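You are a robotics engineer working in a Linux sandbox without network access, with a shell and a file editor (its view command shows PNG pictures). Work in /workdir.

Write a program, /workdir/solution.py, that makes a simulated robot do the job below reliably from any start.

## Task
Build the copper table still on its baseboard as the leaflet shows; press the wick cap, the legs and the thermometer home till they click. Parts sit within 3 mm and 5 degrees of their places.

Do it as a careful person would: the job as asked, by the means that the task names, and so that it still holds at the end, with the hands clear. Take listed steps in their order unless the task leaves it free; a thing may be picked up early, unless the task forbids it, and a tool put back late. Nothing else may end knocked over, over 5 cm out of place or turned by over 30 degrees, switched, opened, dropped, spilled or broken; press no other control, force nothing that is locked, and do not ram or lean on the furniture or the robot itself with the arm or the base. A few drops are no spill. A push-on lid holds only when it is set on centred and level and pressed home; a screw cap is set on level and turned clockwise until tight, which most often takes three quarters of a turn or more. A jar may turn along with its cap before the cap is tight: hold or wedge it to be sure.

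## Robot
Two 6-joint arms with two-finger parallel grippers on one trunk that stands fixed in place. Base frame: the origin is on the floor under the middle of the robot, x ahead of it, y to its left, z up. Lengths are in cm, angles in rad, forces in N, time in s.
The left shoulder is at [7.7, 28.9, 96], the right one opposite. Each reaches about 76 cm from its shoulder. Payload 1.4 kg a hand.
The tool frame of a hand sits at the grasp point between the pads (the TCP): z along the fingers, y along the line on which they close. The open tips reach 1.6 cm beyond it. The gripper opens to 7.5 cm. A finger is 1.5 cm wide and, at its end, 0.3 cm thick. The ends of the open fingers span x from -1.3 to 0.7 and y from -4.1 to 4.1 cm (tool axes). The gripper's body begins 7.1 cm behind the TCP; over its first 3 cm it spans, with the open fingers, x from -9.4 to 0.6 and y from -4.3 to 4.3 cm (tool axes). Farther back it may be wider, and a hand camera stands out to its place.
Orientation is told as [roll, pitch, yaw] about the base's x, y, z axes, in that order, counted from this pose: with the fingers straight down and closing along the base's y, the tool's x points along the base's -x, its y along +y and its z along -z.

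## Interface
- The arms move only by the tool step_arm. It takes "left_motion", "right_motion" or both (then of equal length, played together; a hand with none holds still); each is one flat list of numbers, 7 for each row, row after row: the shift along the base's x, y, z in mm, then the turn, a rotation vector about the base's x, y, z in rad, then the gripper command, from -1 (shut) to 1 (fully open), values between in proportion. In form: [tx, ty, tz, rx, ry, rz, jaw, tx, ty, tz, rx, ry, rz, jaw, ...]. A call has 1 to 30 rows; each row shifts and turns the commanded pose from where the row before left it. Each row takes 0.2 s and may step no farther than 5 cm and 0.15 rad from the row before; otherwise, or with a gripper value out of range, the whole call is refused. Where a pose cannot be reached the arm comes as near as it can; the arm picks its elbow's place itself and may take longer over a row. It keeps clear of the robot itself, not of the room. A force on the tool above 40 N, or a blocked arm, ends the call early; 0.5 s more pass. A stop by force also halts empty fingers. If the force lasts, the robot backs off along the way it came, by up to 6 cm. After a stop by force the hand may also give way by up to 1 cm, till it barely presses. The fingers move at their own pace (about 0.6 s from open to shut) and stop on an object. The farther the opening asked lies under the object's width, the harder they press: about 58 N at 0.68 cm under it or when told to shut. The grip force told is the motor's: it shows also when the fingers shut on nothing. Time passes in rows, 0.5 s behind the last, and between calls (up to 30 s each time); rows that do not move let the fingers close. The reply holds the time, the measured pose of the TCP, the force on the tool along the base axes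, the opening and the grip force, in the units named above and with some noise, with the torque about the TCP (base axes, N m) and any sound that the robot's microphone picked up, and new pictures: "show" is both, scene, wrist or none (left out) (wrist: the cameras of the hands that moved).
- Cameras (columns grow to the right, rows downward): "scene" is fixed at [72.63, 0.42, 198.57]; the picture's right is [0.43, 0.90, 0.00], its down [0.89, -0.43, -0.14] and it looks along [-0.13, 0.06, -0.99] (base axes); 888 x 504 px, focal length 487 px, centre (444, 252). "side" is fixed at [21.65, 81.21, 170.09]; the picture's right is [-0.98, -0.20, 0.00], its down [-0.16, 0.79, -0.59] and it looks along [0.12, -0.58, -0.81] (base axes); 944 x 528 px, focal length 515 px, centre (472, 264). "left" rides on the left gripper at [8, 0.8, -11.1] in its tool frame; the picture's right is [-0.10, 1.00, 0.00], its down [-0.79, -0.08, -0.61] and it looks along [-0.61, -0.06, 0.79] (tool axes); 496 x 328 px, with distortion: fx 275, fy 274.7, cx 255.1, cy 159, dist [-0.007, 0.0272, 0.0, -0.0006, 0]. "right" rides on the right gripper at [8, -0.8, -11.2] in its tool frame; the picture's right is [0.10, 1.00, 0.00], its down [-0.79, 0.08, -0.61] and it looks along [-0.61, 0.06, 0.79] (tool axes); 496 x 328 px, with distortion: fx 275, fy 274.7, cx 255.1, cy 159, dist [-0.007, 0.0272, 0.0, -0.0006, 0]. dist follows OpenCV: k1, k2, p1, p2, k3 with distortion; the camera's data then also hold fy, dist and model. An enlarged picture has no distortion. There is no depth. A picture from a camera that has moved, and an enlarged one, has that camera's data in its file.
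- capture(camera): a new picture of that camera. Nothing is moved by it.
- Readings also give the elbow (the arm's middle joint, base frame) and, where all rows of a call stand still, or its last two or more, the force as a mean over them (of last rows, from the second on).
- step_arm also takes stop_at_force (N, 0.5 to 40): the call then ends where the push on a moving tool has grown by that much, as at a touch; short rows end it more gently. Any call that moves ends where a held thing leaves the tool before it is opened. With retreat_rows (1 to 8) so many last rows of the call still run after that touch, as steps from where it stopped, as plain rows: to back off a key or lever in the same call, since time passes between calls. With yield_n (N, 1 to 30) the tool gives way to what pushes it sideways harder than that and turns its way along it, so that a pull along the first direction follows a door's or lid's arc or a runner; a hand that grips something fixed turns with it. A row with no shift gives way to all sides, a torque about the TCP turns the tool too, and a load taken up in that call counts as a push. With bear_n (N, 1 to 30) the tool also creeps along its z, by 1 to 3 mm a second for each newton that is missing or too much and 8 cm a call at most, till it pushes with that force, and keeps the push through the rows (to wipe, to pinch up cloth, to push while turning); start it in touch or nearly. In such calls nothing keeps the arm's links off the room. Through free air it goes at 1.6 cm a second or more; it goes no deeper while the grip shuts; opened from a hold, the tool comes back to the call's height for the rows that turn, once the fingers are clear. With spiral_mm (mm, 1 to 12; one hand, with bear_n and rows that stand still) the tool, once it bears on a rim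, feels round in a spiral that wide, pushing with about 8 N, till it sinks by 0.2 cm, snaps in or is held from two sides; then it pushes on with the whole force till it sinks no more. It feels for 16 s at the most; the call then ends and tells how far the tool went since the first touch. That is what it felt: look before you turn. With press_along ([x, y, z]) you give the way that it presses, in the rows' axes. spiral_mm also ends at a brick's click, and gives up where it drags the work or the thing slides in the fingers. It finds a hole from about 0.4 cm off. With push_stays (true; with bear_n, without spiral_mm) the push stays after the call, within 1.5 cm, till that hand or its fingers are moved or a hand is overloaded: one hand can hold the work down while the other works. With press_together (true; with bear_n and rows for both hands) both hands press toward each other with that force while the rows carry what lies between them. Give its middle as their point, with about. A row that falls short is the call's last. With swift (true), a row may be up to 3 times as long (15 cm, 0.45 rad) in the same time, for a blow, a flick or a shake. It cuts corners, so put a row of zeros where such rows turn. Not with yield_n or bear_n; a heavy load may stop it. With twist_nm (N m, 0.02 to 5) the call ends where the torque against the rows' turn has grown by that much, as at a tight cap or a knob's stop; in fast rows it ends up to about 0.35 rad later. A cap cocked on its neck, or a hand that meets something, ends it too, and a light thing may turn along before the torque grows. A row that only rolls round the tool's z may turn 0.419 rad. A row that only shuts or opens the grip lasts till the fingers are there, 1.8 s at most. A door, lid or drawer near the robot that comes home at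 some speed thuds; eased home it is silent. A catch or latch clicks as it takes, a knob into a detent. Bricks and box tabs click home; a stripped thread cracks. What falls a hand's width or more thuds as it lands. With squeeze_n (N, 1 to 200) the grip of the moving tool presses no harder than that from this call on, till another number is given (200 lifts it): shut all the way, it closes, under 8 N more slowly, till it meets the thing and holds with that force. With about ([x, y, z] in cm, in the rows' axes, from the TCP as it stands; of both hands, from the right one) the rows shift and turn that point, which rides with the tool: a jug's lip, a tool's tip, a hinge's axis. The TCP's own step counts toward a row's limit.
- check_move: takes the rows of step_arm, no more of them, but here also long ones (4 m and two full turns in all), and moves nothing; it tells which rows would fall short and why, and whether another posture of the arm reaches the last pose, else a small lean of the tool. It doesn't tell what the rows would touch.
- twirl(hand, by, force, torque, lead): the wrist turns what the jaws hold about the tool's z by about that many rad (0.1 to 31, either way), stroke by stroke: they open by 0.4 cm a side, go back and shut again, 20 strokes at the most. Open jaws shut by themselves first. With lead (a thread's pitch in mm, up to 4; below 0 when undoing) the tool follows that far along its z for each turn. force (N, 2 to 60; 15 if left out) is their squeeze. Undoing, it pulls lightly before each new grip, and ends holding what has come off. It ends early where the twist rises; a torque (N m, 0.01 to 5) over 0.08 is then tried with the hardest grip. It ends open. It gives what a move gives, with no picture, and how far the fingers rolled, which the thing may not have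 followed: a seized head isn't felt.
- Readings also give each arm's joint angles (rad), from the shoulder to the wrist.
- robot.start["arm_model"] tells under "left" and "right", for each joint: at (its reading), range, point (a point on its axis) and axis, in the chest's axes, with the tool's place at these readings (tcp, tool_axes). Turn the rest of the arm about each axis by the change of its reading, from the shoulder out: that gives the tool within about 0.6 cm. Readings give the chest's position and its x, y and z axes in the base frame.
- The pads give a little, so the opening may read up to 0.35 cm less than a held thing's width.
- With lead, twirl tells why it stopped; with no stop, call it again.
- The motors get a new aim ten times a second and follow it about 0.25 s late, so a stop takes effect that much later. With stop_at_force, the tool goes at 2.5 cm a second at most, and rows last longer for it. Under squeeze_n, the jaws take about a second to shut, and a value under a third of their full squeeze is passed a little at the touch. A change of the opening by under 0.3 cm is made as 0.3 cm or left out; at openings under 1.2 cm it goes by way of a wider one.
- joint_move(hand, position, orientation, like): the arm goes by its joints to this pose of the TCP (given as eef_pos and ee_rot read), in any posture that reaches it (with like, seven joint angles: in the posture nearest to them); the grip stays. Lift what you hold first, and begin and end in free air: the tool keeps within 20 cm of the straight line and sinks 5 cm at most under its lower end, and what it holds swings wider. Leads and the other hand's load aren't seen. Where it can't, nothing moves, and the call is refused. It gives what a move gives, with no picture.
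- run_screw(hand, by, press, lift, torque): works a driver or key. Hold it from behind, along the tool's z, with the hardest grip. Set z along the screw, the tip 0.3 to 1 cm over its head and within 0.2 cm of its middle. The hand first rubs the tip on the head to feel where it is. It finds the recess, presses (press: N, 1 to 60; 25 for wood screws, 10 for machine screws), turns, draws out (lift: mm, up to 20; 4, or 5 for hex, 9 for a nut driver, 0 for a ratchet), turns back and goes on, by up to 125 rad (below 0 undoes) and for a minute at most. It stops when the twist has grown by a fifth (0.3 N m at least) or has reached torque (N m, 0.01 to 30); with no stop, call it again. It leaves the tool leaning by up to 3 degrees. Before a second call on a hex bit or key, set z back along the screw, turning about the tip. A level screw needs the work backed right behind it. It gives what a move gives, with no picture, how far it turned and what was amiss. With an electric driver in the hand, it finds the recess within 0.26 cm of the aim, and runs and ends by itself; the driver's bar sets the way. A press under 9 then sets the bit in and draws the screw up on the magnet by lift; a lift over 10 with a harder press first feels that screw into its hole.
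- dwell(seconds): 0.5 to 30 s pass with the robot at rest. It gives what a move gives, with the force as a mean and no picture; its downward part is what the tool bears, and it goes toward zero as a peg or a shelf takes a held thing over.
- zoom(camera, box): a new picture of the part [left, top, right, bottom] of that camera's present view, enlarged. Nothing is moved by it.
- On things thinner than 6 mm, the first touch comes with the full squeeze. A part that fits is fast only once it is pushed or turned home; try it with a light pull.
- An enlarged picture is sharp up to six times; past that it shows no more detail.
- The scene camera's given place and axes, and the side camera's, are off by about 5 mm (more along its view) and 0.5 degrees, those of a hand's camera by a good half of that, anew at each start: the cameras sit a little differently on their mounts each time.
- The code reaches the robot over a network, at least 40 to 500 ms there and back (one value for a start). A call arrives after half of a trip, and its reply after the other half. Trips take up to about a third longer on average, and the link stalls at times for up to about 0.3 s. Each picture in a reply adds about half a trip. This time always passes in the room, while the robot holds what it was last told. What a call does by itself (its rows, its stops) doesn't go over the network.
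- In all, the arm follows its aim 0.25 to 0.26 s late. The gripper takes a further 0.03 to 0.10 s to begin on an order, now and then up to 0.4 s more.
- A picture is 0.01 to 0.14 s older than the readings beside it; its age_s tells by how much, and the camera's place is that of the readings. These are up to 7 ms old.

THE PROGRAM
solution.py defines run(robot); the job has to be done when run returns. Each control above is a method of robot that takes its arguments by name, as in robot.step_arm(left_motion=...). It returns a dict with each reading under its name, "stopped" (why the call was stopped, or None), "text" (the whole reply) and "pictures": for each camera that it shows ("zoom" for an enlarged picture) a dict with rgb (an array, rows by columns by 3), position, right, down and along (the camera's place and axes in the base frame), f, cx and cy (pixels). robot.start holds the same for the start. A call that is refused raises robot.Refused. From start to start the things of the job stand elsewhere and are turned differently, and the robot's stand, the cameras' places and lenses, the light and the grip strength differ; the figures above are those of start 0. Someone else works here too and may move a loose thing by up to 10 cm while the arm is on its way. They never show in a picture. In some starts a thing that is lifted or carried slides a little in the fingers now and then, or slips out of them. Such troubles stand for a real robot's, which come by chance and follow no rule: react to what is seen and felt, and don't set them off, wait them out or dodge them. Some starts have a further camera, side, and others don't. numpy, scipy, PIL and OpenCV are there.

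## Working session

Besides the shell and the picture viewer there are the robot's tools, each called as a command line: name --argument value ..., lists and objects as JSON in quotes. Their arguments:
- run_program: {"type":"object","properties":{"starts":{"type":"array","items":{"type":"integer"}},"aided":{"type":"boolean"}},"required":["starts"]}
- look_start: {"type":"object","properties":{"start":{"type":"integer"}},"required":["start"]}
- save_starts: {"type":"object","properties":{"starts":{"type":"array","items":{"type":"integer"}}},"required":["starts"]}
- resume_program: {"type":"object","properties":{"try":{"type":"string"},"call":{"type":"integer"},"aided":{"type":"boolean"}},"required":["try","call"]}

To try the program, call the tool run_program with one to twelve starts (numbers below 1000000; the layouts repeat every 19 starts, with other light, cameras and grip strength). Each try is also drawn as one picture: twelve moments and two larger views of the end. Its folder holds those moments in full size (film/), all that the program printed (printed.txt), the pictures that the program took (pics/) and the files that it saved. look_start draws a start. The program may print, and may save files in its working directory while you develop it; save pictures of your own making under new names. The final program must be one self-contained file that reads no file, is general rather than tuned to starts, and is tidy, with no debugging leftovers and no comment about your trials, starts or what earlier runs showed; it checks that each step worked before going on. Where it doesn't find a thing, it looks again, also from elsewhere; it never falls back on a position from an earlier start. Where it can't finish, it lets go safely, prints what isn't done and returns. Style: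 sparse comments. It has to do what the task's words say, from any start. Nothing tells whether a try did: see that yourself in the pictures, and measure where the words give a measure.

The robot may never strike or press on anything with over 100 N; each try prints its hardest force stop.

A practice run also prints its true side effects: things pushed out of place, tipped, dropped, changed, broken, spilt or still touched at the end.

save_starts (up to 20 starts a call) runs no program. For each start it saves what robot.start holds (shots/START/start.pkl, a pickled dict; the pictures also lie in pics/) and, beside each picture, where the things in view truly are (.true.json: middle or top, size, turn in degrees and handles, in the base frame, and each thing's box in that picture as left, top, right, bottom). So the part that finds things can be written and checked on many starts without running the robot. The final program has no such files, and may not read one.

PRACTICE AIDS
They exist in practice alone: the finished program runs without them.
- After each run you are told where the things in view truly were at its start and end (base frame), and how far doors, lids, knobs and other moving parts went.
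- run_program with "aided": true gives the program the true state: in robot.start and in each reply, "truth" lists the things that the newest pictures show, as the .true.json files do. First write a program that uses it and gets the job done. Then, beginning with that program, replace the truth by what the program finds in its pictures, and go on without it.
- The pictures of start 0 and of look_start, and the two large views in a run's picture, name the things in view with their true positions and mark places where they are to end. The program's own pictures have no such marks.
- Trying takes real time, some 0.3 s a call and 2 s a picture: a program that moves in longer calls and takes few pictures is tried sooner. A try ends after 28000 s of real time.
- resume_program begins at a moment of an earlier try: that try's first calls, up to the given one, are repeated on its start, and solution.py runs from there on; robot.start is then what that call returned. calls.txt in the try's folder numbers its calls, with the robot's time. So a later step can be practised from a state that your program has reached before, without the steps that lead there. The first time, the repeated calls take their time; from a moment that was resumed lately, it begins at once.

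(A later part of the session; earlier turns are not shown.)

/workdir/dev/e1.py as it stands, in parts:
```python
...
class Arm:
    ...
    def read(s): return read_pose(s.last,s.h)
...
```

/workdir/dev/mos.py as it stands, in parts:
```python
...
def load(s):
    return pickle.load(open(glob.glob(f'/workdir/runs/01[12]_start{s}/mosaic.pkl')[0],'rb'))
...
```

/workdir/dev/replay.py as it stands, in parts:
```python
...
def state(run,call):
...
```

```bash
cd /workdir; sed -n '1,62p' runs/029_start74/log.txt | cut -c1-190; sed -n '163,215p' runs/029_start74/log.txt | grep -v "trim" | cut -c1-130; grep -n "seek" runs/029_start74/log.txt | sed -n '36,44p' | cut -c1-120
```

```text
[2 7s]   glance
[12 7s]   find leaflet scene Survey sure 0.68 [84.35  2.17 86.91  1.  ]
[12 7s]   find baseboard scene Survey sure 0.66 [54.51  5.85 77.88  1.  ]
[12 7s]   find block scene Survey sure 0.58 [ 55.29 -25.35  74.96   1.  ]
[12 7s]   find ring scene Survey sure 0.58 [64.56 35.53 75.41  1.  ]
[12 7s]   find boiler scene Survey sure 0.76 [43.54 33.06 78.36  1.  ]
[12 7s]   find head scene Survey sure 0.59 [39.55 -8.96 78.64  1.  ]
[12 7s]   find cooler scene Survey sure 0.63 [ 39.02 -25.23  77.85   1.  ]
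[12 7s]   find sieve scene Survey sure 0.84 [32.48 36.63 76.81  1.  ]
[12 7s]   find burner scene Survey sure 0.63 [38.71 13.92 75.76  1.  ]
[12 7s]   find cap scene Survey sure 0.7 [30.68  4.26 75.29  1.  ]
[12 7s]   find coil scene Survey sure 0.6 [72.09  5.76 76.57 -0.02]
[12 7s]   find thermometer scene Survey sure 0.49 [ 61.57 -18.69  76.17  -0.15]
[12 7s]   find glass scene Survey sure 0.44 [ 31.63 -11.96  76.3    1.  ]
[12 7s]   find rest scene Survey UNSURE 0.3 [64.47 35.59 74.85  1.  ]
[12 7s] STEP burner 0 real 312 cpu 81 mem 247
[14 44s]     seek#1 calibrate baseboard score 0.66 n 549 strain 0.9 [-10.    3.7   7.5  -0.5  -2.5  -0.3]
[16 48s]     seek#2 calibrate baseboard score 0.74 n 409 strain 1.6 [  2.1  -0.6 -12.7   0.5   1.2  -0.2]
[18 54s]     seek#3 calibrate baseboard score 0.68 n 654 strain 0.2 [ 1.1  1.9  3.4 -0.3  0.3  0. ]
[20 58s]     seek#4 calibrate baseboard score 0.66 n 537 strain 0.2 [ 0.3 -0.5 -1.9 -0.1 -0.1  0. ]
[22 61s]     seek#5 calibrate baseboard score 0.64 n 556 strain 0.2 [-1.5  0.7 -0.1  0.1 -0.1 -0.1]
[24 66s]     seek#6 calibrate baseboard score 0.72 n 447 strain 0.1 [ 0.2  0.3  0.1  0.1  0.1 -0.2]
[27 78s]     seek#7 calibrate baseboard score 0.58 n 535 strain 0.7 [ 8.5  3.  -2.8  1.6  0.7 -1.6]
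[30 82s]     seek#8 calibrate baseboard score 0.61 n 388 strain 0.5 [-3.3  1.5  3.8 -0.6  0.1  0.9]
[32 88s]     seek#9 calibrate baseboard score 0.59 n 535 strain 0.1 [ 2.3  0.1  1.5 -0.  -0.  -0.1]
[34 91s]     seek#10 calibrate baseboard score 0.57 n 513 strain 0.1 [ 0.5 -0.7 -0.5 -0.1 -0.  -0. ]
[36 94s]     seek#11 calibrate baseboard score 0.59 n 488 strain 0.2 [ 0.9  0.1 -1.7  0.2 -0.   0. ]
[38 98s]     seek#12 calibrate baseboard score 0.64 n 629 strain 0.3 [ 1.6 -0.3  1.7 -0.1  0.2  0. ]
[42 105s]   glance leaf 0.82 base 0.69 bloc 0.83 ring 0.68 boil 0.72 head 0.65 cool 0.66 siev 0.76 burn 0.60 cap 0.65 coil 0.51 ther 0.49 leg 0.36 leg 0.48 leg 0.53 glas 0.50 **rest 0.00
[42 105s] CAL 0.26 [ 0.  -1.2  0. ] [] [ 1.34  0.82 -0.32  3.34 -1.1  -0.11] [ 1.02  0.48 -0.21  0.21 -0.15 -1.86]
[45 105s]   glance leaf 0.82 base 0.69 bloc 0.82 ring 0.68 boil 0.71 head 0.66 cool 0.66 siev 0.76 burn 0.60 cap 0.64 coil 0.51 ther 0.48 leg 0.37 leg 0.48 leg 0.52 glas 0.50 **rest 0.00
[46 105s]     seek#13 register baseboard score 0.73 n 880 strain 0.4 [ 1.1 -0.6 -4.  -0.1 -0.1 -0. ]
[56 105s]   find rest scene Survey UNSURE 0.3 [62.   37.37 74.84  1.  ]
[58 105s] STEP burner 1 real 438 cpu 96 mem 247
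[58 105s]   detour thermometer 5.02 [32.5   0.33 75.8   0.  ]
[58 105s]   detour thermometer 5.71 [ 33.67 -43.5   75.8    0.  ]
[58 105s]   choose burner 0.25 left lean 8 z 2.0
[60 130s]     seek#14 spot burner score 0.63 n 275 strain 33.3 [ 0.4 -0.9 -6.9  0.1 -0.   0. ]
[61 133s]    trim [-0.6 -2.2  0.6  0.2  0.7 -0.5]
[63 134s]     seek#15 spot burner score 0.66 n 315 strain 1.1 [ 1.4 -0.2 -0.5 -0.   0.1 -0. ]
[64 136s]    trim [-1.8  0.2 -1.8 -0.  -0.4 -0.1]
[65 138s]    trim [-0.8  0.6 -1.5 -0.  -0.5  0.1]
[68 140s]    lower True 0.3 F [-1.0, 1.2, 0.3]
[71 144s]     seek#16 gauge burner score 0.67 n 223 strain 0.2 [ 0.8 -0.1 -0.4  0.1 -0.3  0. ]
[71 144s]   took burner w 5.08 local [-2.9  0.2 -5.   0.  -0.   0.2]
[73 146s]     seek#17 gauge burner score 0.64 n 224 strain 0.1 [-0.4  0.  -0.3 -0.2  0.3 -0. ]
[73 146s]   carried burner w 5.08 lean 8
[75 155s]   post right
[76 155s]     seek#18 register baseboard score 0.72 n 387 strain 0.9 [ 0.5 -0.3 -0.8  0.1  0.2 -0.1]
[77 155s]     seek#19 register baseboard score 0.56 n 720 strain 0.7 [ 1.2  1.   0.3 -0.  -0.  -0. ]
[77 155s]     seek#20 measure burner score 0.69 n 76 strain 0.6 [-0.9  0.4  1.2  0.   0.   0. ]
[77 155s]     seek#21 gauge burner score 0.64 n 247 strain 0.0 [-0.1 -0.1  0.1  0.2  0.  -0. ]
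[77 155s]    measure [ 0.2  1.6 24.1  0.1 -0.1  0.1]
[78 158s]    trim [-0.4  1.3  1.   0.2  0.6  0.1]
[79 160s]    trim [-0.2  0.2 -1.8 -0.1  0.9  0.1]
[80 160s]     seek#22 register baseboard score 0.75 n 343 strain 0.9 [-0.7  0.4  1.5  0.   0.1  0.1]
[81 160s]     seek#23 register baseboard score 0.59 n 619 strain 0.3 [ 0.6  0.4 -0.   0.  -0.1 -0.1]
[81 160s]     seek#24 measure burner score 0.60 n 116 strain 2.6 [-1.   0.4  1.7  0.1  0.  -0. ]
[81 160s]     seek#25 gauge burner score 0.62 n 348 strain 0.2 [ 0.4 -0.1  0.2  0.1 -0.2 -0. ]
[81 160s]    measure [-0.2  0.2 10.7  0.1  0.6  0. ]
[84 164s]    lower True 1.07 F [-5.9, 1.3, 1.3]
[85 164s]     seek#26 register baseboard score 0.78 n 338 strain 0.8 [-1.4 -0.2  0.7  0.   0.1 -0.1]
[147 232s]   recovered [(5.08, 'burner'), (7.5, None)]
[152 242s]   glance leaf 0.86 base 0.71 bloc 0.87 ring 0.74 boil 0.70 head 0.68 cool 0.69 siev 0.75 burn 0.60 cap 0.64 coil 0.52 t
[154 242s] STEP burner 2 real 651 cpu 133 mem 247
[156 252s]     seek#86 gauge burner score 0.67 n 225 strain 0.0 [-0.2  0.3 -0.4  0.2 -0.1  0. ]
[156 252s]   carried burner w 5.08 lean 7
[167 264s]    lower True 3.6 F [0.7, -0.6, 0.4]
[171 268s]     seek#87 spot burner score 0.67 n 286 strain 32.8 [-0.8 -0.5 -6.8 -0.1 -0.3 -0. ]
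[171 268s]   set down
[172 273s]   detour thermometer 5.02 [32.5   0.33 75.8   0.  ]
[172 273s]   detour thermometer 5.71 [ 33.67 -43.5   75.8    0.  ]
[172 273s]   choose burner 0.97 left lean 0 z 2.0
[174 290s]     seek#88 spot burner score 0.65 n 297 strain 1.2 [-0.8  1.  -1.1  0.2  0.2  0. ]
[176 292s]     seek#89 spot burner score 0.63 n 333 strain 0.7 [ 0.7 -1.  -0.2 -0.  -0.  -0. ]
[182 301s]    lower True 0.3 F [0.1, 0.4, 0.3]
[185 304s]     seek#90 gauge burner score 0.60 n 247 strain 0.0 [ 0.2 -0.1 -0.1 -0.1 -0.3 -0. ]
[185 304s]   took burner w 5.06 local [ 1.1  0.   0.1  0.4 -0.4  0.1]
[187 309s]     seek#91 gauge burner score 0.60 n 253 strain 1.2 [ 1.  -0.5  0.6 -0.4 -0.3  0.1]
[187 309s]   carried burner w 5.06 lean 0
[188 316s]   post right
[189 316s]     seek#92 register baseboard score 0.69 n 403 strain 2.4 [ 1.5 -0.9 -0.6 -0.3  0.1 -0.2]
[190 316s]     seek#93 register baseboard score 0.62 n 616 strain 0.7 [ 1.1  0.4  0.7 -0.1  0.1  0. ]
[190 316s]     seek#94 measure burner score 0.46 n 127 strain 0.4 [-0.2 -0.5  0.9 -0.   0.  -0. ]
[190 316s]     seek#95 gauge burner score 0.54 n 321 strain 0.0 [-0.   0.1 -0.  -0.1  0.2 -0. ]
[190 316s]    measure [ 0.8  0.7 26.8  0.3 -0.3  0.4]
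[193 320s]     seek#96 register baseboard score 0.77 n 480 strain 0.5 [-0.3 -0.7  0.9 -0.1  0.1 -0. ]
[194 320s]     seek#97 register baseboard score 0.67 n 504 strain 0.0 [ 0.3  0.1  0.  -0.  -0.  -0. ]
[194 320s]     seek#98 measure burner score 0.51 n 175 strain 0.5 [-0.1 -0.6  0.6 -0.  -0.   0. ]
[194 320s]     seek#99 gauge burner score 0.57 n 434 strain 0.1 [-0.1 -0.2  0.  -0.1 -0.1 -0. ]
[194 320s]    measure [-2.2  0.5  8.8  0.3  0.4 -0. ]
[196 324s]     seek#100 register baseboard score 0.79 n 481 strain 0.6 [ 0.2 -0.5  1.3 -0.1 -0.1  0. ]
[197 324s]     seek#101 register baseboard score 0.67 n 499 strain 0.0 [ 0.1  0.   0.   0.   0.  -0. ]
[197 324s]     seek#102 measure burner score 0.51 n 174 strain 0.5 [-0.1 -0.3  0.7 -0.   0.  -0. ]
[197 324s]     seek#103 gauge burner score 0.56 n 432 strain 0.3 [-0.5  0.1  0.2  0.1  0.  -0. ]
[197 324s]    measure [-0.8 -0.   7.3  0.1 -0.  -0.2]
[199 327s]    lower True 0.73 F [-1.5, 0.1, -0.1]
[200 327s]     seek#104 register baseboard score 0.79 n 481 strain 0.1 [-0.2 -0.5  0.2 -0.   0.  -0. ]
[201 327s]     seek#105 register baseboard score 0.68 n 511 strain 0.0 [-0.  -0.1 -0.1 -0.  -0.  -0. ]
[201 327s]     seek#106 measure burner score 0.46 n 141 strain 1.8 [-0.  -0.8  0.6 -0.   0.  -0. ]
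[201 327s]     seek#107 gauge burner score 0.54 n 399 strain 0.2 [ 0.4 -0.2 -0.2 -0.1  0.   0. ]
[201 327s]    measure [ 0.3 -0.7  4.6 -0.1 -0.3 -0.1]
[202 330s]    bear 3 dev [-0.9  1.  -3.5  0.3  0.1  0. ] F [0.8, -0.5, 0.8] [-0.01, 0.01, 0.0] lean 0
[203 330s]     seek#108 register baseboard score 0.79 n 467 strain 0.3 [-0.3 -0.3  0.8  0.   0.1  0. ]
[204 330s]     seek#109 register baseboard score 0.67 n 500 strain 0.1 [ 0.1 -0.1  0.1  0.  -0.  -0.1]
[204 330s]     seek#110 measure burner score 0.49 n 127 strain 1.2 [-0.2 -0.4  1.1 -0.1  0.1 -0. ]
[204 330s]     seek#111 gauge burner score 0.53 n 385 strain 0.2 [-0.1  0.4  0.1  0.1  0.2 -0. ]
[204 330s]    measure [-0.8  0.8  1.4  0.2 -0.  -0.1]
[204 330s]   enter True
78:[93 171s]     seek#36 measure burner score 0.58 n 86 strain 1.2 [-0.9  0.4  1.3  0.1  0.  -0. ]
79:[93 171s]     seek#37 gauge burner score 0.64 n 257 strain 0.3 [-0.1 -0.3  0.2  0.6 -0.3 -0. ]
83:[96 178s]     seek#38 register baseboard score 0.75 n 347 strain 0.8 [-0.4  0.5  1.6  0.  -0.   0. ]
84:[97 178s]     seek#39 register baseboard score 0.58 n 621 strain 0.1 [ 0.4  0.2 -0.   0.   0.1 -0. ]
85:[97 178s]     seek#40 measure burner score 0.59 n 131 strain 0.6 [-0.8  0.4  1.   0.   0.1 -0. ]
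86:[97 178s]     seek#41 gauge burner score 0.64 n 361 strain 0.3 [ 0.5  0.3  0.  -0.   0.   0. ]
89:[101 182s]     seek#42 register baseboard score 0.77 n 335 strain 0.5 [-0.9  0.8  0.1  0.   0.1 -0. ]
90:[102 182s]     seek#43 register baseboard score 0.61 n 593 strain 0.0 [-0.2 -0.   0.   0.  -0.   0. ]
91:[102 182s]     seek#44 measure burner score 0.56 n 112 strain 0.5 [-1.   0.5  1.  -0.   0.1 -0. ]
```

```bash
cd /workdir; cat > /tmp/t20.py <<'E'
import sys,glob,pickle,re,numpy as np
np.set_printoptions(suppress=True,linewidth=200,precision=2)
for d in sorted(glob.glob('/workdir/runs/02[5689]_start*')):
    st=sorted(glob.glob(d+'/state*.pkl'),key=lambda p:int(re.findall(r'state(\d+)',p)[0]))
    if len(st)<3: continue
    out=[]
    for s in st[0],st[1],st[-1]:
        th=pickle.load(open(s,'rb'))[1]; T=[t[1] for t in th if t[0]=='baseboard'][0]
        out.append(np.r_[(T[2,3]-74)*10,np.degrees(T[:2,2])])
    L=open(d+'/log.txt').read()
    z=[float(m.split()[2]) for m in re.findall(r'spot \w+ score 0.[4-9]\d n \d+ strain [\d.]+ \[([^\]]+)\]',L)]
    print(d[-11:],*out,'spot z mean %.1f min %.1f max %.1f'%(np.mean(z),min(z),max(z)))
E
python3 /tmp/t20.py
```

```text
025_start42 [1.22 0.21 0.22] [1.22 0.22 0.22] [1.22 0.22 0.22] spot z mean 0.2 min -2.4 max 2.0
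025_start45 [-4.21  0.31 -0.4 ] [-4.21  0.3  -0.41] [-4.21  0.3  -0.41] spot z mean -1.2 min -3.2 max 0.4
025_start46 [ 0.86 -0.04  0.02] [ 0.86 -0.04  0.02] [ 0.86 -0.04  0.02] spot z mean 0.1 min -1.6 max 1.2
025_start48 [ 3.98  0.03 -0.25] [ 3.98  0.04 -0.25] [ 3.98  0.04 -0.25] spot z mean 1.6 min -0.3 max 5.4
025_start49 [-1.4  -0.2   0.27] [-1.4  -0.2   0.27] [-1.4  -0.2   0.27] spot z mean -0.9 min -2.8 max 0.8
025_start52 [ 0.38  0.22 -0.27] [ 0.38  0.23 -0.27] [ 0.38  0.23 -0.27] spot z mean -0.2 min -1.6 max 4.1
025_start54 [ 1.87 -0.25 -0.29] [ 1.87 -0.25 -0.29] [ 1.87 -0.25 -0.29] spot z mean 0.4 min -1.6 max 2.6
025_start55 [ 3.92 -0.35 -0.38] [ 3.92 -0.35 -0.39] [ 3.92 -0.35 -0.39] spot z mean 1.0 min -2.5 max 4.5
028_start64 [ 1.17  0.   -0.09] [ 1.17 -0.   -0.09] [ 1.17 -0.   -0.09] spot z mean 0.2 min -0.8 max 2.1
028_start65 [ 3.64 -0.67  0.03] [ 3.64 -0.67  0.  ] [ 3.64 -0.67  0.  ] spot z mean 0.8 min -0.6 max 4.4
028_start66 [-1.7   0.2   0.07] [-1.7   0.2   0.07] [-1.7   0.2   0.07] spot z mean -1.0 min -3.4 max 0.4
028_start67 [ 4.64 -0.1   0.49] [ 4.64 -0.11  0.49] [ 4.64 -0.11  0.49] spot z mean 0.9 min -2.6 max 5.0
028_start68 [ 0.66  0.07 -0.65] [ 0.66  0.08 -0.65] [ 0.66  0.08 -0.65] spot z mean -0.4 min -3.5 max 3.9
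028_start69 [ 1.96  0.08 -0.2 ] [ 1.96  0.08 -0.2 ] [ 1.96  0.08 -0.2 ] spot z mean 0.7 min -0.4 max 2.8
028_start70 [ 4.15  0.11 -0.05] [ 4.15  0.12 -0.05] [ 4.15  0.12 -0.05] spot z mean 0.9 min -1.7 max 3.7
numpy/_core/fromnumeric.py:3860: RuntimeWarning: Mean of empty slice.
  return _methods._mean(a, axis=axis, dtype=dtype,
numpy/_core/_methods.py:144: RuntimeWarning: invalid value encountered in scalar divide
  ret = ret.dtype.type(ret / rcount)
Traceback (most recent call last):
  File "/tmp/t20.py", line 12, in <module>
    print(d[-11:],*out,'spot z mean %.1f min %.1f max %.1f'%(np.mean(z),min(z),max(z)))
                                                                        ~~~^^^
ValueError: min() iterable argument is empty
```

```bash
cd /workdir; sed -n '678,700p' runs/029_start75/log.txt | cut -c1-130; echo ======76; sed -n '672,740p' runs/029_start76/log.txt | grep -v trim | cut -c1-130; echo =====79; sed -n '84,135p' runs/029_start79/log.txt | grep -v trim | cut -c1-130
```

```text
[593 955s]     seek#398 register glass score 0.69 n 220 strain 0.2 [-0.4  0.   0.8  0.   0.  -0. ]
[594 955s]     seek#399 register glass score 0.51 n 762 strain 0.0 [ 0.1  0.  -0.   0.   0.   0. ]
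[594 955s]     seek#400 measure cooler score 0.61 n 98 strain 0.2 [-0.   0.1  0.1 -0.   0.   0. ]
[594 955s]     seek#401 gauge cooler score 0.65 n 337 strain 0.8 [-0.9  0.1  0.1 -0.1 -0.  -0. ]
[594 955s]    measure [ 0.4  0.  -0.5  0.3 -0.2 -0.1]
[594 955s]   pressed True
[598 962s]     seek#402 register glass score 0.51 n 602 strain 0.0 [-0.   0.  -0.1  0.  -0.  -0. ]
[599 962s]     seek#403 register glass score 0.61 n 458 strain 0.1 [-0.1 -0.2  0.3 -0.   0.   0. ]
[600 962s]     seek#404 register glass score 0.61 n 996 strain 0.2 [-0.1  0.1  0.6  0.   0.1  0. ]
[601 962s]     seek#405 register glass score 0.61 n 1260 strain 0.4 [-0.3 -0.3 -0.4  0.  -0.1 -0.1]
[601 962s]     seek#406 seat cooler score 0.62 n 710 strain 0.2 [ 0.6  0.1 -0.   0.1  0.1  0.6]
[601 962s]   !! seat there is no clear way for the left arm
[601 962s] MISHAP there is no clear way for the left arm
[602 970s]   recovered [(7.5, None), (7.18, None)]
[609 986s]   glance leaf 0.66 base 0.68 bloc 0.67 ring 0.78 boil 0.74 head 0.73 cool 0.62 siev 0.68 burn 0.62 cap 0.00 coil 0.53 t
[611 986s] STEP coil 0 real 1797 cpu 334 mem 300
[611 986s]   choose coil 7.59 right lean 68 z 5.0
[611 986s]   detour coil 1.18 [ 27.84 -46.6   76.65   0.  ]
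[614 999s]     seek#407 spot coil score 0.62 n 369 strain 16.1 [-4.6  3.1  5.8  0.   1.  -0.2]
[615 1003s]    trim [ 0.5 -0.7 -2.8 -0.2  0.7  0. ]
[617 1004s]     seek#408 spot coil score 0.56 n 425 strain 0.4 [ 0.5 -0.2  0.6  0.1 -1.8  0.1]
[619 1013s]    trim [-2.6 -0.7 -5.7 -0.4  0.5 -0.1]
[620 1014s]    trim [-1.6 -0.6 -3.3 -0.4  0.1 -0.1]
======76
[595 1116s]     seek#396 gauge cooler score 0.63 n 328 strain 0.6 [-0.5  0.4  0.5 -0.   0.   0.1]
[595 1116s]    measure [ 0.2  0.   0.3  0.  -0.2  0.4]
[595 1116s]   pressed True
[599 1124s]     seek#397 register glass score 0.51 n 742 strain 0.0 [ 0.  -0.2 -0.1  0.  -0.  -0. ]
[600 1124s]     seek#398 register glass score 0.53 n 549 strain 0.5 [-0.7 -0.8  0.7  0.1 -0.1 -0. ]
[601 1124s]     seek#399 register glass score 0.57 n 818 strain 1.4 [-0.1  0.   1.6 -0.1  0.2  0.1]
[602 1124s]     seek#400 register glass score 0.65 n 821 strain 27.4 [-7.5 -4.6 -2.7 -0.3  0.5  0.4]
[602 1124s]     seek#401 seat cooler score 0.60 n 587 strain 0.7 [ 0.5  0.4 -1.1 -0.2  0.2  1. ]
[604 1144s] SEATED [ 0.1  0.5 -0.6 -0.1  0.1  1.4]
[609 1144s]   glance leaf 0.89 base 0.64 bloc 0.84 ring 0.78 boil 0.72 head 0.72 cool 0.67 siev 0.65 burn 0.56 cap 0.00 coil 0.67 
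[611 1144s] STEP coil 0 real 1919 cpu 333 mem 290
[611 1144s]   choose coil inf
[611 1144s]   detour coil 5.74 [29.6  24.84 76.65  0.  ]
[613 1157s]     seek#402 spot coil score 0.56 n 346 strain 1.7 [  2.7   3.8  -0.5 -12.3  -9.5  -0.1]
[616 1162s]     seek#403 spot coil score 0.56 n 263 strain 0.5 [-0.5  0.6 -0.7 -0.7 -0.1 -0.3]
[621 1170s]     seek#404 gauge coil score 0.57 n 201 strain 2.0 [-0.5  1.3 -0.6  0.7 -0.6  1.5]
[621 1170s]   took coil w 0.46 local [ -1.4   2.2  -0.4  10.3  -2.6 -12. ]
[621 1170s]   !! carry there is no clear way for the right arm
[621 1170s]   !! set_down there is no clear way for the right arm
[621 1170s] MISHAP there is no clear way for the right arm
[622 1175s]   recovered [(7.48, None), (0.46, 'coil')]
[627 1183s]   glance leaf 0.89 base 0.64 bloc 0.83 ring 0.78 boil 0.73 head 0.73 cool 0.67 siev 0.65 burn 0.56 cap 0.00 coil 0.67 
[629 1183s] STEP coil 1 real 1967 cpu 340 mem 290
[632 1200s]     seek#405 gauge coil score 0.39 n 264 strain 6.1 [  2.2  -1.4   3.3 -11.5   7.5   7. ]
[632 1200s]     seek#406 gauge coil score 0.36 n 258 strain 3.0 [ 3.5 -0.1  3.6 -3.4  2.   0.2]
[632 1200s]     seek#407 gauge coil score 0.42 n 220 strain 0.6 [ 1.1  2.5 -0.4 -1.1  0.8  1.7]
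[632 1200s]     seek#408 gauge coil score 0.39 n 265 strain 6.4 [  2.5  -1.2   3.3 -11.6   7.7   7.1]
[632 1200s]     seek#409 gauge coil score 0.43 n 178 strain 3.5 [ 3.4 -1.9  5.7  3.6 -1.2 -2.8]
[632 1200s]   !! carry the coil cannot be set in as it is held
[632 1200s]   !! set_down the coil cannot be set in as it is held
[632 1200s] MISHAP the coil cannot be set in as it is held
[632 1200s]   recovered [(7.48, None), (0.46, 'coil')]
[637 1213s]   glance leaf 0.89 base 0.64 bloc 0.83 ring 0.78 boil 0.73 head 0.73 cool 0.67 siev 0.65 burn 0.56 cap 0.00 coil 0.67 
[639 1213s] STEP coil 2 real 2015 cpu 349 mem 290
[642 1233s]     seek#410 gauge coil score 0.39 n 256 strain 1.6 [-1.3 -0.1  1.8 -2.   1.4  1. ]
[642 1233s]     seek#411 gauge coil score 0.41 n 221 strain 2.5 [-1.4  1.3  3.5  3.6 -2.3  2.5]
[642 1233s]     seek#412 gauge coil score 0.48 n 243 strain 3.1 [-0.7 -0.2 -1.8  5.9 -1.9  3.9]
[642 1233s]     seek#413 gauge coil score 0.31 n 247 strain 1.3 [-0.4  0.9  1.9 -3.5  2.7 -1.9]
[642 1233s]     seek#414 gauge coil score 0.36 n 209 strain 2.3 [ 0.9  3.9  0.6  1.4 -0.4  2.6]
[644 1240s]     seek#415 gauge coil score 0.53 n 212 strain 0.3 [ 1.  -0.4  1.8  0.5 -0.7 -0.3]
[644 1240s]   carried coil w 0.46 lean 36
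[656 1260s]    lower True 3.6 F [-4.1, -6.3, 2.0]
[660 1265s]     seek#416 spot coil score 0.25 n 359 strain 6.4 [ 6.7 -2.2 -1.8 -5.  -4.3  7.1]
[660 1265s]   !! set_down the coil is not where it was
[660 1265s] MISHAP the coil is not where it was
[662 1270s]   recovered [(7.48, None), (1.87, None)]
[667 1278s]   glance leaf 0.89 base 0.64 bloc 0.83 ring 0.78 boil 0.73 head 0.73 cool 0.68 siev 0.65 burn 0.56 cap 0.00 **coil 0.0
[668 1278s]     seek#417 register baseboard score 0.62 n 1515 strain 0.3 [ 0.2  0.  -0.6 -0.1 -0.  -0.1]
[681 1331s]     seek#418 examine coil score 0.65 n 382 strain 1.9 [ 0.9  1.1  2.8  0.7  5.4 -0.5]
[681 1331s]     seek#419 examine coil score 0.64 n 380 strain 2.0 [ 1.   1.7  1.7  0.8  5.5 -0.4]
[681 1331s]     seek#420 examine coil score 0.25 n 345 strain 1.2 [ 3.  -4.5 -0.5  0.1 -0.1 -0.3]
[681 1331s]     seek#421 examine coil score 0.25 n 323 strain 4.2 [ 3.   0.7 -1.9  1.7 -2.5 -2.8]
[681 1331s]     seek#422 examine coil score 0.18 n 384 strain 2.8 [ -3.2   2.9 -13.7   1.9   2.6   0.6]
[681 1331s]     seek#423 examine coil score 0.27 n 344 strain 1.1 [ 3.2 -3.2  4.2  0.1 -0.7 -0.8]
[681 1331s]   examined coil True [32.5  28.59 76.63  0.55  0.84 -0.03]
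[681 1331s]   find coil scene Changes sure 0 [32.5  28.59 76.63 -0.03]
[683 1331s] STEP coil 3 real 2250 cpu 439 mem 290
[683 1331s]   choose coil 0.15 left lean 76 z 9.0
[685 1338s]     seek#424 spot coil score 0.61 n 252 strain 0.6 [ 2.9  0.6 -0.4  4.6  6.6 -0.1]
[688 1342s]     seek#425 spot coil score 0.60 n 333 strain 0.5 [ 0.8  0.4 -0.4  0.3  0.2  0.3]
[692 1348s]     seek#426 gauge coil score 0.60 n 280 strain 1.9 [ 0.7 -1.3 -0.2  0.3  0.  -0.4]
[692 1348s]   took coil w 1.8 local [ 0.3 -1.3 -0.  -8.4 -0.5 -1.8]
[695 1359s]     seek#427 gauge coil score 0.69 n 284 strain 0.4 [-0.2  0.8 -0.4  0.1  0.   0. ]
=====79
[106 235s]     seek#40 examine head score 0.56 n 180 strain 0.7 [2.  2.6 1.5 0.2 0.3 0.8]
[106 235s]   examined head True [ 44.66 -31.28  78.99   0.    -0.     1.  ]
[106 235s]   find head scene Changes sure 0 [ 44.66 -31.28  78.99   1.  ]
[108 235s] STEP cap 0 real 684 cpu 182 mem 307
[108 235s]   choose cap 3.76 left lean 40 z 1.4
[108 235s]   detour cap 4.92 [38. 11. 74.  1.]
[110 244s]     seek#41 spot cap score 0.73 n 220 strain 1.3 [-2.4  0.8  1.2  0.2  0.   0. ]
[114 250s]     seek#42 spot cap score 0.69 n 269 strain 0.6 [ 0.5  0.4  0.5 -0.1  0.3  0. ]
[117 253s]    lower True 0.3 F [-3.8, 1.7, 0.8]
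[120 256s]     seek#43 gauge cap score 0.61 n 155 strain 0.4 [ 1.3  0.2  0.8 -0.1  0.2 -0. ]
[120 256s]   took cap w 2.56 local [-2.3  0.2 -2.5  0.2  0.7 -0. ]
[120 256s]   !! carry the cap cannot be set in as it is held
[120 256s]   !! seat the cap cannot be set in as it is held
[120 256s] MISHAP the cap cannot be set in as it is held
[121 258s]   recovered [(2.56, 'cap'), (7.51, None)]
[126 264s]   glance leaf 0.76 base 0.72 bloc 0.82 ring 0.68 boil 0.64 head 0.69 cool 0.69 siev 0.68 burn 0.50 cap 0.71 coil 0.65 t
[128 264s] STEP cap 1 real 720 cpu 187 mem 307
[130 274s]     seek#44 gauge cap score 0.65 n 155 strain 0.1 [-0.3  0.4 -0.4  0.2  0.2 -0.1]
[130 274s]   carried cap w 2.56 lean 20
[140 284s]    lower False 3.6 F [0.6, -0.1, 4.4]
[144 288s]     seek#45 spot cap score 0.19 n 229 strain 2.1 [ 4.7 -1.3 -0.   2.6  1.1  3.4]
[144 288s]   !! set_down the cap is not where it was
[144 288s] MISHAP the cap is not where it was
[144 288s]   recovered [(3.94, None), (7.51, None)]
[149 293s]   glance leaf 0.76 base 0.72 bloc 0.82 ring 0.69 boil 0.65 head 0.69 cool 0.70 siev 0.69 burn 0.51 **cap 0.00 coil 0.65
[150 293s]     seek#46 register baseboard score 0.75 n 881 strain 0.0 [-0.  -0.   0.1 -0.  -0.  -0. ]
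[163 314s]     seek#47 examine cap score 0.66 n 158 strain 0.8 [-1.  -4.5  2.1 -0.2 -1.5  0. ]
[163 314s]     seek#48 examine cap score 0.25 n 166 strain 3.4 [ 3.8 -5.5 -1.4 -0.8 -7.8 -1.5]
[163 314s]     seek#49 examine cap score 0.18 n 140 strain 2.6 [-1.  -1.   6.1  7.1 -6.8 -5.6]
[163 314s]     seek#50 examine cap score 0.53 n 143 strain 10.1 [-2.1 -4.1  4.9  3.8  8.9  8.4]
[163 314s]     seek#51 examine cap score 0.35 n 141 strain 2.2 [-0.4 -2.2  2.4  2.8 -0.9  5. ]
[163 314s]     seek#52 examine cap score 0.21 n 156 strain 0.8 [ 2.9  1.2 -1.6 -3.3 -0.2  0.5]
[163 314s]   examined cap True [36.72 15.38 75.06  0.73 -0.21 -0.65]
[163 314s]   find cap scene Changes sure 0 [36.72 15.38 75.06 -0.65]
[165 314s] STEP cap 2 real 783 cpu 197 mem 307
[165 314s]   choose cap inf
[165 314s]   detour cap inf None
[165 314s]   detour cap 4.04 [37.23 35.64 75.38 -0.03]
[167 324s]     seek#53 spot cap score 0.67 n 216 strain 0.6 [0.4 2.8 0.7 0.1 0.1 0.2]
[170 328s]     seek#54 spot cap score 0.65 n 272 strain 0.2 [-0.3  0.1  0.7  0.1  0.2  0. ]
[174 334s]     seek#55 gauge cap score 0.65 n 176 strain 1.3 [ 2.1 -0.   1.   0.7 -0.3  0.5]
[174 334s]   took cap w 2.56 local [-0.   0.5 -0.4  0.3 -0.2 -0.9]
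[176 337s]     seek#56 gauge cap score 0.68 n 180 strain 0.1 [-0.5 -0.   0.4 -0.3 -0.3  0.1]
[176 337s]   carried cap w 2.56 lean 32
[186 346s]    lower True 3.6 F [-1.8, -0.9, 5.0]
[190 350s]     seek#57 spot cap score 0.63 n 229 strain 2.3 [ 0.3  2.5  1.9 -1.1 -1.5  0.4]
[190 350s]   set down
[191 356s]   choose cap 1.53 left lean 52 z 1.7
```

```bash
cd /workdir; cat src/g_room.py
```

```text
# ---------------------------------------------------------------- things, and the room between them

class Body:
    """A thing whose pose is kept relative to what carries it; `clarity` is how well it showed when last seen."""

    def __init__(self, kind, T=None):
        self.kind, self.shape, self.parent, self.local = kind, SHAPES[kind], None, T
        self.sure, self.clarity, self.clicked, self.width, self.before = False, 0, False, 0, None
        self.faint = 0.68 if kind == "glass" else 1

    def put(self, T, parent=None):
        self.parent, self.local = parent, T if parent is None else inv(parent.T) @ T

    def bears(self, body):
        return body is self or isinstance(body.parent, Body) and self.bears(body.parent)

    @property
    def T(self):
        return self.local if self.parent is None else self.parent.T @ self.local

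    @property
    def centre(self):
        return apply(self.T, self.shape.centre)


def solids(bodies):
    return [(body.shape, body.T) for body in bodies]


def finger_section(z):
    """How thick a finger is, and where its back edge lies."""
    return (np.interp(z, [-7.1, -4.3, -1.5, -0.8, 1.6], [2.65, 1.84, 0.67, 0.55, 0.3]),
            np.interp(z, [-5.5, -4.3, 1.6], [-9.4, -5.8, -0.7]))


def finger_balls():
    for z in (1.45, 1, 0.5, 0, -0.55, -1.15, -1.8, -2.6, -3.5, -4.6, -6):
        thick, back = finger_section(z)
        for x in np.linspace(back + thick / 2, 0.7 - thick / 2, int((0.7 - back) / max(0.6, 0.8 * thick)) + 2):
            yield from ((x, side * thick / 2, z, thick / 2) for side in (-1, 1))


FINGERS = np.array(list(finger_balls()))
PALM = np.array([(x, y, -8.6, 2) for x in (-7.9, -5.5, -3.2, -0.9) for y in (-2.8, 0, 2.8)]
                + [(-4.4, 0, z, 3.6) for z in (-12, -15, -18)] + [(-8, 0, -13, 2.8)]
                + [(x, 0, -12, 1.5) for x in (0.5, 2.5, 4.5, 6.5)] + [(8.6, y, -11.9, 2.3) for y in (-0.7, 0.7)])
# Spheres along the arm: between which two points of its skeleton, how far along, and their radius.
BONES = ([(0, 1, u, 4.8) for u in (0.65, 0.85, 1)] + [(2, 3, u, 4.8) for u in np.linspace(0, 1, 7)]
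         + [(3, 4, 0.5, 4.6), (3, 4, 1, 4.4), (3, 5, 0.7, 4), (3, 5, 1, 4.7)])
LINKS = np.array([np.eye(6)[[a, b]].T @ [1 - u, u] for a, b, u, _ in BONES])
RADII = np.r_[FINGERS[:, 3], PALM[:, 3], np.array(BONES)[:, 3]]
SPREAD = np.outer(np.r_[np.sign(FINGERS[:, 1]), np.zeros(len(PALM))], EY) / 2
GLOBE = unit([p for p in itertools.product(np.linspace(-1, 1, 5), repeat=3) if max(map(abs, p)) == 1])
TRUNK = cKDTree(Shape(box((-10, -45, 79), (18.2, 45, 88)), box((-10, -12, 88), (6, 12, 150)),
                      *[Lathe([(0, 88), (7, 88), (7, 99), (4, 103), (0, 103)], p[:2]) for p in ROOT.values()], grain=1.5).cloud)


def skeleton(name, q):
    """The tool's pose; the shoulder, the elbow, the forearm's two ends, the wrist and the motor on top of it."""
    T, joints, axes = chain(name, q)
    _, shoulder, elbow, end, wrist, _ = np.moveaxis(joints, -2, 0)
    crank = elbow + 0.057 * (end - elbow) + 0.231 * np.cross(end - elbow, axes[..., 1, :])
    return T, np.stack([shoulder, elbow, crank, end, wrist, wrist + 5.5 * axes[..., 4, :]], -2)


def balls(arm, q, width):
    """The middles of spheres that wrap the fingers, the hand and the arm."""
    T, points = skeleton(arm.name, q)
    hand = np.r_[FINGERS, PALM][:, :3] + np.multiply.outer(width, SPREAD)
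    return apply(arm.drift, np.concatenate([apply(T, hand), LINKS @ points], -2))


def trunk_gap(arm, q):
    return (TRUNK.query(balls(arm, q, 4)[..., 80:, :], distance_upper_bound=9)[0] - RADII[80:]).min(-1)


@functools.lru_cache
def gripper(width):
    fingers = [Hull([(x, side * (width / 2 + u), z) for z in span for u in (-0.03, finger_section(z)[0] + 0.08)
                     for x in (0.78, finger_section(z)[1] - 0.08)])
               for side in (-1, 1) for span in ((1.5, -1.5), (-1.5, -5.5, -7.1))]
    return Shape(*fingers, box((-9.4, -4.3, -10.1), (0.6, 4.3, -7.1)), grain=2)


def screens(arm, own=False, q=None, width=None):
    """What an arm hides from a camera."""
    T, points = skeleton(arm.name, arm.q if q is None else q)
    out = [(gripper(round(arm.width if width is None else width, 1)), arm.drift @ T)]
    if not own:
        lens = apply(T, [(-4.4, 0, -12), (8, 0, -12), (9, 0, -12)])
        links = Tube(np.r_[points, lens[:1]], 4.3)
        out.append((Shape(links, Tube(lens[:2], 0.9), Tube(lens[1:], 2.1), grain=3), arm.drift))
    return out


class Room:
    """Tells how much room an arm has among the given solids and the other arm."""

    def __init__(self, things, other=None, q=None):
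        clouds = [apply(T, shape.cloud) for shape, T in things] + [TRUNK.data]
        if other is not None:
            P = balls(other, other.q if q is None else q, other.width)
            wide = RADII[:, None, None] + 3.2
            clouds.append(thinned((P[:, None] + wide * GLOBE).reshape(-1, 3), 1.2))
        self.tree = cKDTree(np.concatenate(clouds), balanced_tree=False, compact_nodes=False)

    def around(self, P, r, most):
        d = self.tree.query(P, distance_upper_bound=np.max(r) + most)[0]
        return np.minimum((np.minimum(d, P[..., 2] - TABLE + 0.1) - r).min(-1), most)

    def gaps(self, arm, q, width, load=None):
        """The room left round the fingers, round the rest of the arm and round what it carries."""
        P, cuts = balls(arm, q, width), (0, 80, len(FINGERS), len(RADII) - len(LINKS), len(RADII))
        tips, roots, palm, links = (self.around(P[..., a:b, :], RADII[a:b], 2) for a, b in zip(cuts, cuts[1:]))
        carried = 2 + 0 * tips
        if load is not None:
            shape, local = load
            carried = self.around(apply(arm.drift @ forward(arm.name, q) @ local, shape.points), 0.2, 2)
        return np.stack([np.minimum(tips, roots), np.minimum(palm, links), carried], -1)

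    def passes(self, arm, start, end, width, load, least):
        """Whether the straight way between two postures keeps the room asked for, less so near its ends."""
        length = np.abs(end - start) @ [55, 55, 45, 28, 20, 12]
        u = np.linspace(0, 1, int(length / 1.2) + 3)[1:-1, None]
        need = np.minimum(np.minimum(least[0] + 0.1 * u * length, least[1] + 0.1 * (1 - u) * length), least[2])
        q = start + u * (end - start)
        return all((self.gaps(arm, q[k::5], width, load) >= need[k::5]).all() for k in range(min(5, len(q))))

    def route(self, arm, goal, width, load=None):
        """Postures to pass on a clear way to the goal."""
        ends = np.array([arm.q, goal])
        rng = np.random.default_rng(0)
        raised = [q + lift * np.array([0, -1, bend, -bend / 2, 0, 0]) for q in ends for lift in (0.1, 0.2, 0.35, 0.55) for bend in (0, 1)]
        between = ends[0] + rng.uniform(-0.1, 1.1, (90, 1)) * (goal - ends[0]) + rng.normal([0, -0.25, 0.1, 0, 0, 0], 0.25, (90, 6))
        nodes = np.r_[raised, between]
        nodes = nodes[arm.solve(arm.drift @ forward(arm.name, nodes))[1] > 0.03]
        nodes = np.r_[ends, nodes]
        room = self.gaps(arm, nodes, width, load)
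        for wanted in (1.7, 0.9, 0.4):
            least = np.minimum(room - 0.15, wanted)
            cost, known = norm((nodes[:, None] - nodes) * [1.4, 1.4, 1, 0.7, 0.5, 0.4], axis=2) + 0.1, set()
            tight = np.r_[False, False, room[2:].min(1) < wanted]
            cost[tight], cost[:, tight] = np.inf, np.inf
            for _ in range(120):
                far, before = dijkstra(cost, indices=1, return_predecessors=True)
                if np.isinf(far[0]):
                    break
                way = [0]
                while way[-1] != 1:
                    way.append(before[way[-1]])
                for i, j in zip(way, way[1:]):
                    if (i, j) not in known and not self.passes(arm, nodes[i], nodes[j], width, load, (least[i], least[j], wanted)):
                        cost[i, j] = cost[j, i] = np.inf
                        break
                    known.add((i, j))
                else:
                    return nodes[way[1:]]
        raise Mishap("there is no clear way for the %s arm" % arm.name)
```

```bash
cd /workdir; cat src/a_math.py | head -82; cat /tmp/t10.py; cat dev/fake.py | head -70
```

```text
import collections
import contextlib
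import functools
import itertools

import cv2
import numpy as np
from scipy.sparse.csgraph import dijkstra
from scipy.spatial import ConvexHull, cKDTree
from scipy.spatial.transform import Rotation

cv2.setNumThreads(1)
DEG = np.pi / 180
EX, EY, EZ = np.eye(3)
AXES = np.r_[np.eye(3), -np.eye(3)]
norm = np.linalg.norm


# ---------------------------------------------------------------- rigid motions (cm, rad)

def unit(v):
    v = np.asarray(v, float)
    return v / (norm(v, axis=-1, keepdims=True) + 1e-12)


def rot(v):
    return Rotation.from_rotvec(v).as_matrix()


def rotvec(R):
    return Rotation.from_matrix(R).as_rotvec()


def pose(p=(0, 0, 0), R=np.eye(3)):
    p, R = np.asarray(p, float), np.asarray(R, float)
    T = np.zeros(np.broadcast_shapes(p.shape[:-1], R.shape[:-2]) + (4, 4))
    T[..., :3, :3], T[..., :3, 3], T[..., 3, 3] = R, p, 1
    return T


def spin(angle):
    return pose(R=rot(np.multiply.outer(angle, EZ)))


def inv(T):
    R = np.swapaxes(T[..., :3, :3], -1, -2)
    return pose(-(R @ T[..., :3, 3:])[..., 0], R)


def apply(T, P):
    return np.asarray(P) @ np.swapaxes(T[..., :3, :3], -1, -2) + (T[:3, 3] if T.ndim == 2 else T[..., None, :3, 3])


def shifted(T, d):
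    return pose(T[..., :3, 3] + d, T[..., :3, :3])


def nudged(T, d):
    return pose(T[:3, 3] + d[:3], rot(d[3:]) @ T[:3, :3])


def gap(A, B):
    """The shift and turn that take pose A to pose B."""
    return np.concatenate([B[..., :3, 3] - A[..., :3, 3],
                           rotvec(B[..., :3, :3] @ np.swapaxes(A[..., :3, :3], -1, -2))], -1)


def swing(a, b):
    """The shortest turn from direction a to direction b."""
    c = np.cross(a, b)
    return unit(c) * np.arctan2(norm(c), a @ b)


def wrap(a, period=2 * np.pi):
    return (a + period / 2) % period - period / 2


def heading(v):
    return np.arctan2(v[..., 1], v[..., 0])

import sys; part=int(sys.argv[1]); sys.argv=['x']
exec(open('/workdir/dev/bench.py').read())
exec(''.join(open('/tmp/t7.py').read().split('\n\n')[0].splitlines(True)[1:]) if False else '')
def first_view(run):
    M=picmap(run); j=Job(R(3)); j.link.start=dict(pictures={'scene':picture('/workdir/runs/%s/pics/000_scene.png'%run)}); cam=Camera(j.link,'scene'); j.fixed=[cam]
    cs=sorted(M); i=next(k for k,c in enumerate(cs) if M[c].endswith('_scene.png')); files=[M[c] for c in cs[i:i+10]]
    class Rb:
        Refused=Exception
        def nxt(s,**k):
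            f=files.pop(0); return dict(text='',pictures={os.path.basename(f)[:-4].split('_')[1]:picture(f)})
        capture=zoom=nxt
    j.link.robot=Rb(); return j,cam,cam.mosaic(cam.whole())
runs=sorted(os.path.basename(os.path.dirname(f)) for f in glob.glob('/workdir/runs/02[578]*/log.txt'))
for run in runs[part::2]:
    j,cam,v=first_view(run); j.hiding=lambda camera,*but: solids(b for b in j.besides(*but) if b.sure); sv=Survey(v); out=[]
    sts=sorted(int(re.findall(r'state(\d+)',f)[0]) for f in glob.glob('/workdir/runs/%s/state*.pkl'%run)); old=state(run,sts[0])
    for k in ('leaflet','baseboard','block'):
        b=j.named(k); j.find(b,cam,sv); o=old.named(k); out.append('%s %.2f d%.1f'%(k[:4],b.clarity,norm(b.centre-o.centre) if b.local is not None and o.local is not None else 99))
    print(run,*out,flush=True)
# dry check of planner pieces without the simulator
exec(open('/workdir/dev/mos.py').read()); import os; os.chdir('/tmp'); exec(open('/workdir/dev/hooks.py').read())
class R:
    def __init__(s,n): s.start=pickle.load(open(f'/workdir/shots/{n}/start.pkl','rb'))
def world(n):
    J=Job(R(3)); pend=list(J.things)
    for k,T in pickle.load(open(f'/workdir/dev/sv_scene{n}.pkl','rb')):
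        b=next(b for b in pend if b.kind==k); pend.remove(b); b.put(T); b.sure=True
    J.corners=Survey(stitched(load(n)['scene'])).corners
    return J
if __name__=='__main__':
  for n in map(int,sys.argv[1:]):
    J=world(n); legs=[b for b in J.things if b.kind=='leg']; J.sockets=dict(zip(legs,THIRDS)); out=[]; t=time.time()
    J.shift=lambda p,plan,T:(out.append('EARLY '+p.kind),p.put(T))
    for p in J.parts[1:]: J.prepare(p)
    for k in KIT:
        for part in (legs if k=='leg' else [J.named(k)]):
            goal=J.goal(part); r=J.choose(part,part.T,goal); d=J.detour(part,as_set_down(k)[0],goal) if r.cost>3.5 else None
            out.append('%s %.1f%s%s'%(k[:3],r.cost,r.arm and '/%s%d'%(r.arm.name[0],np.degrees(np.arccos(np.clip(-r.hold[2,2],-1,1)))) or '',d and '(via %.1f)'%d[0] or ''))
            part.put(goal,J.named(KIT[k].on))
    print(n,*out,'%.0fs'%(time.time()-t),flush=True)
def from_state(path):
    calls,things,arms,drifts,corners,sockets,lenses,mounts=pickle.load(open('/workdir/'+path,'rb'))
    j=Job(R(3)); j.corners=corners; j.calibrated=True; j.sockets={j.things[i]:p for i,p in sockets.items()}
    for a,s,m in zip(j.arms,arms,mounts): a.bias,a.mount,a.stand,a.lead,a.loose,a.jaw=s; a.given_mount=m; a.drift=a.stand
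    for b,(k,T,p,sure,cl,ck) in zip(j.things,things): b.local=None if T is False else T; b.sure,b.clarity,b.clicked=sure,cl,ck
    Ts=[b.local for b in j.things]
    for b,T,t in zip(j.things,Ts,things):
        if t[2] is not None: b.parent,b.local=j.things[t[2]],inv(Ts[t[2]])@T
    return j
```

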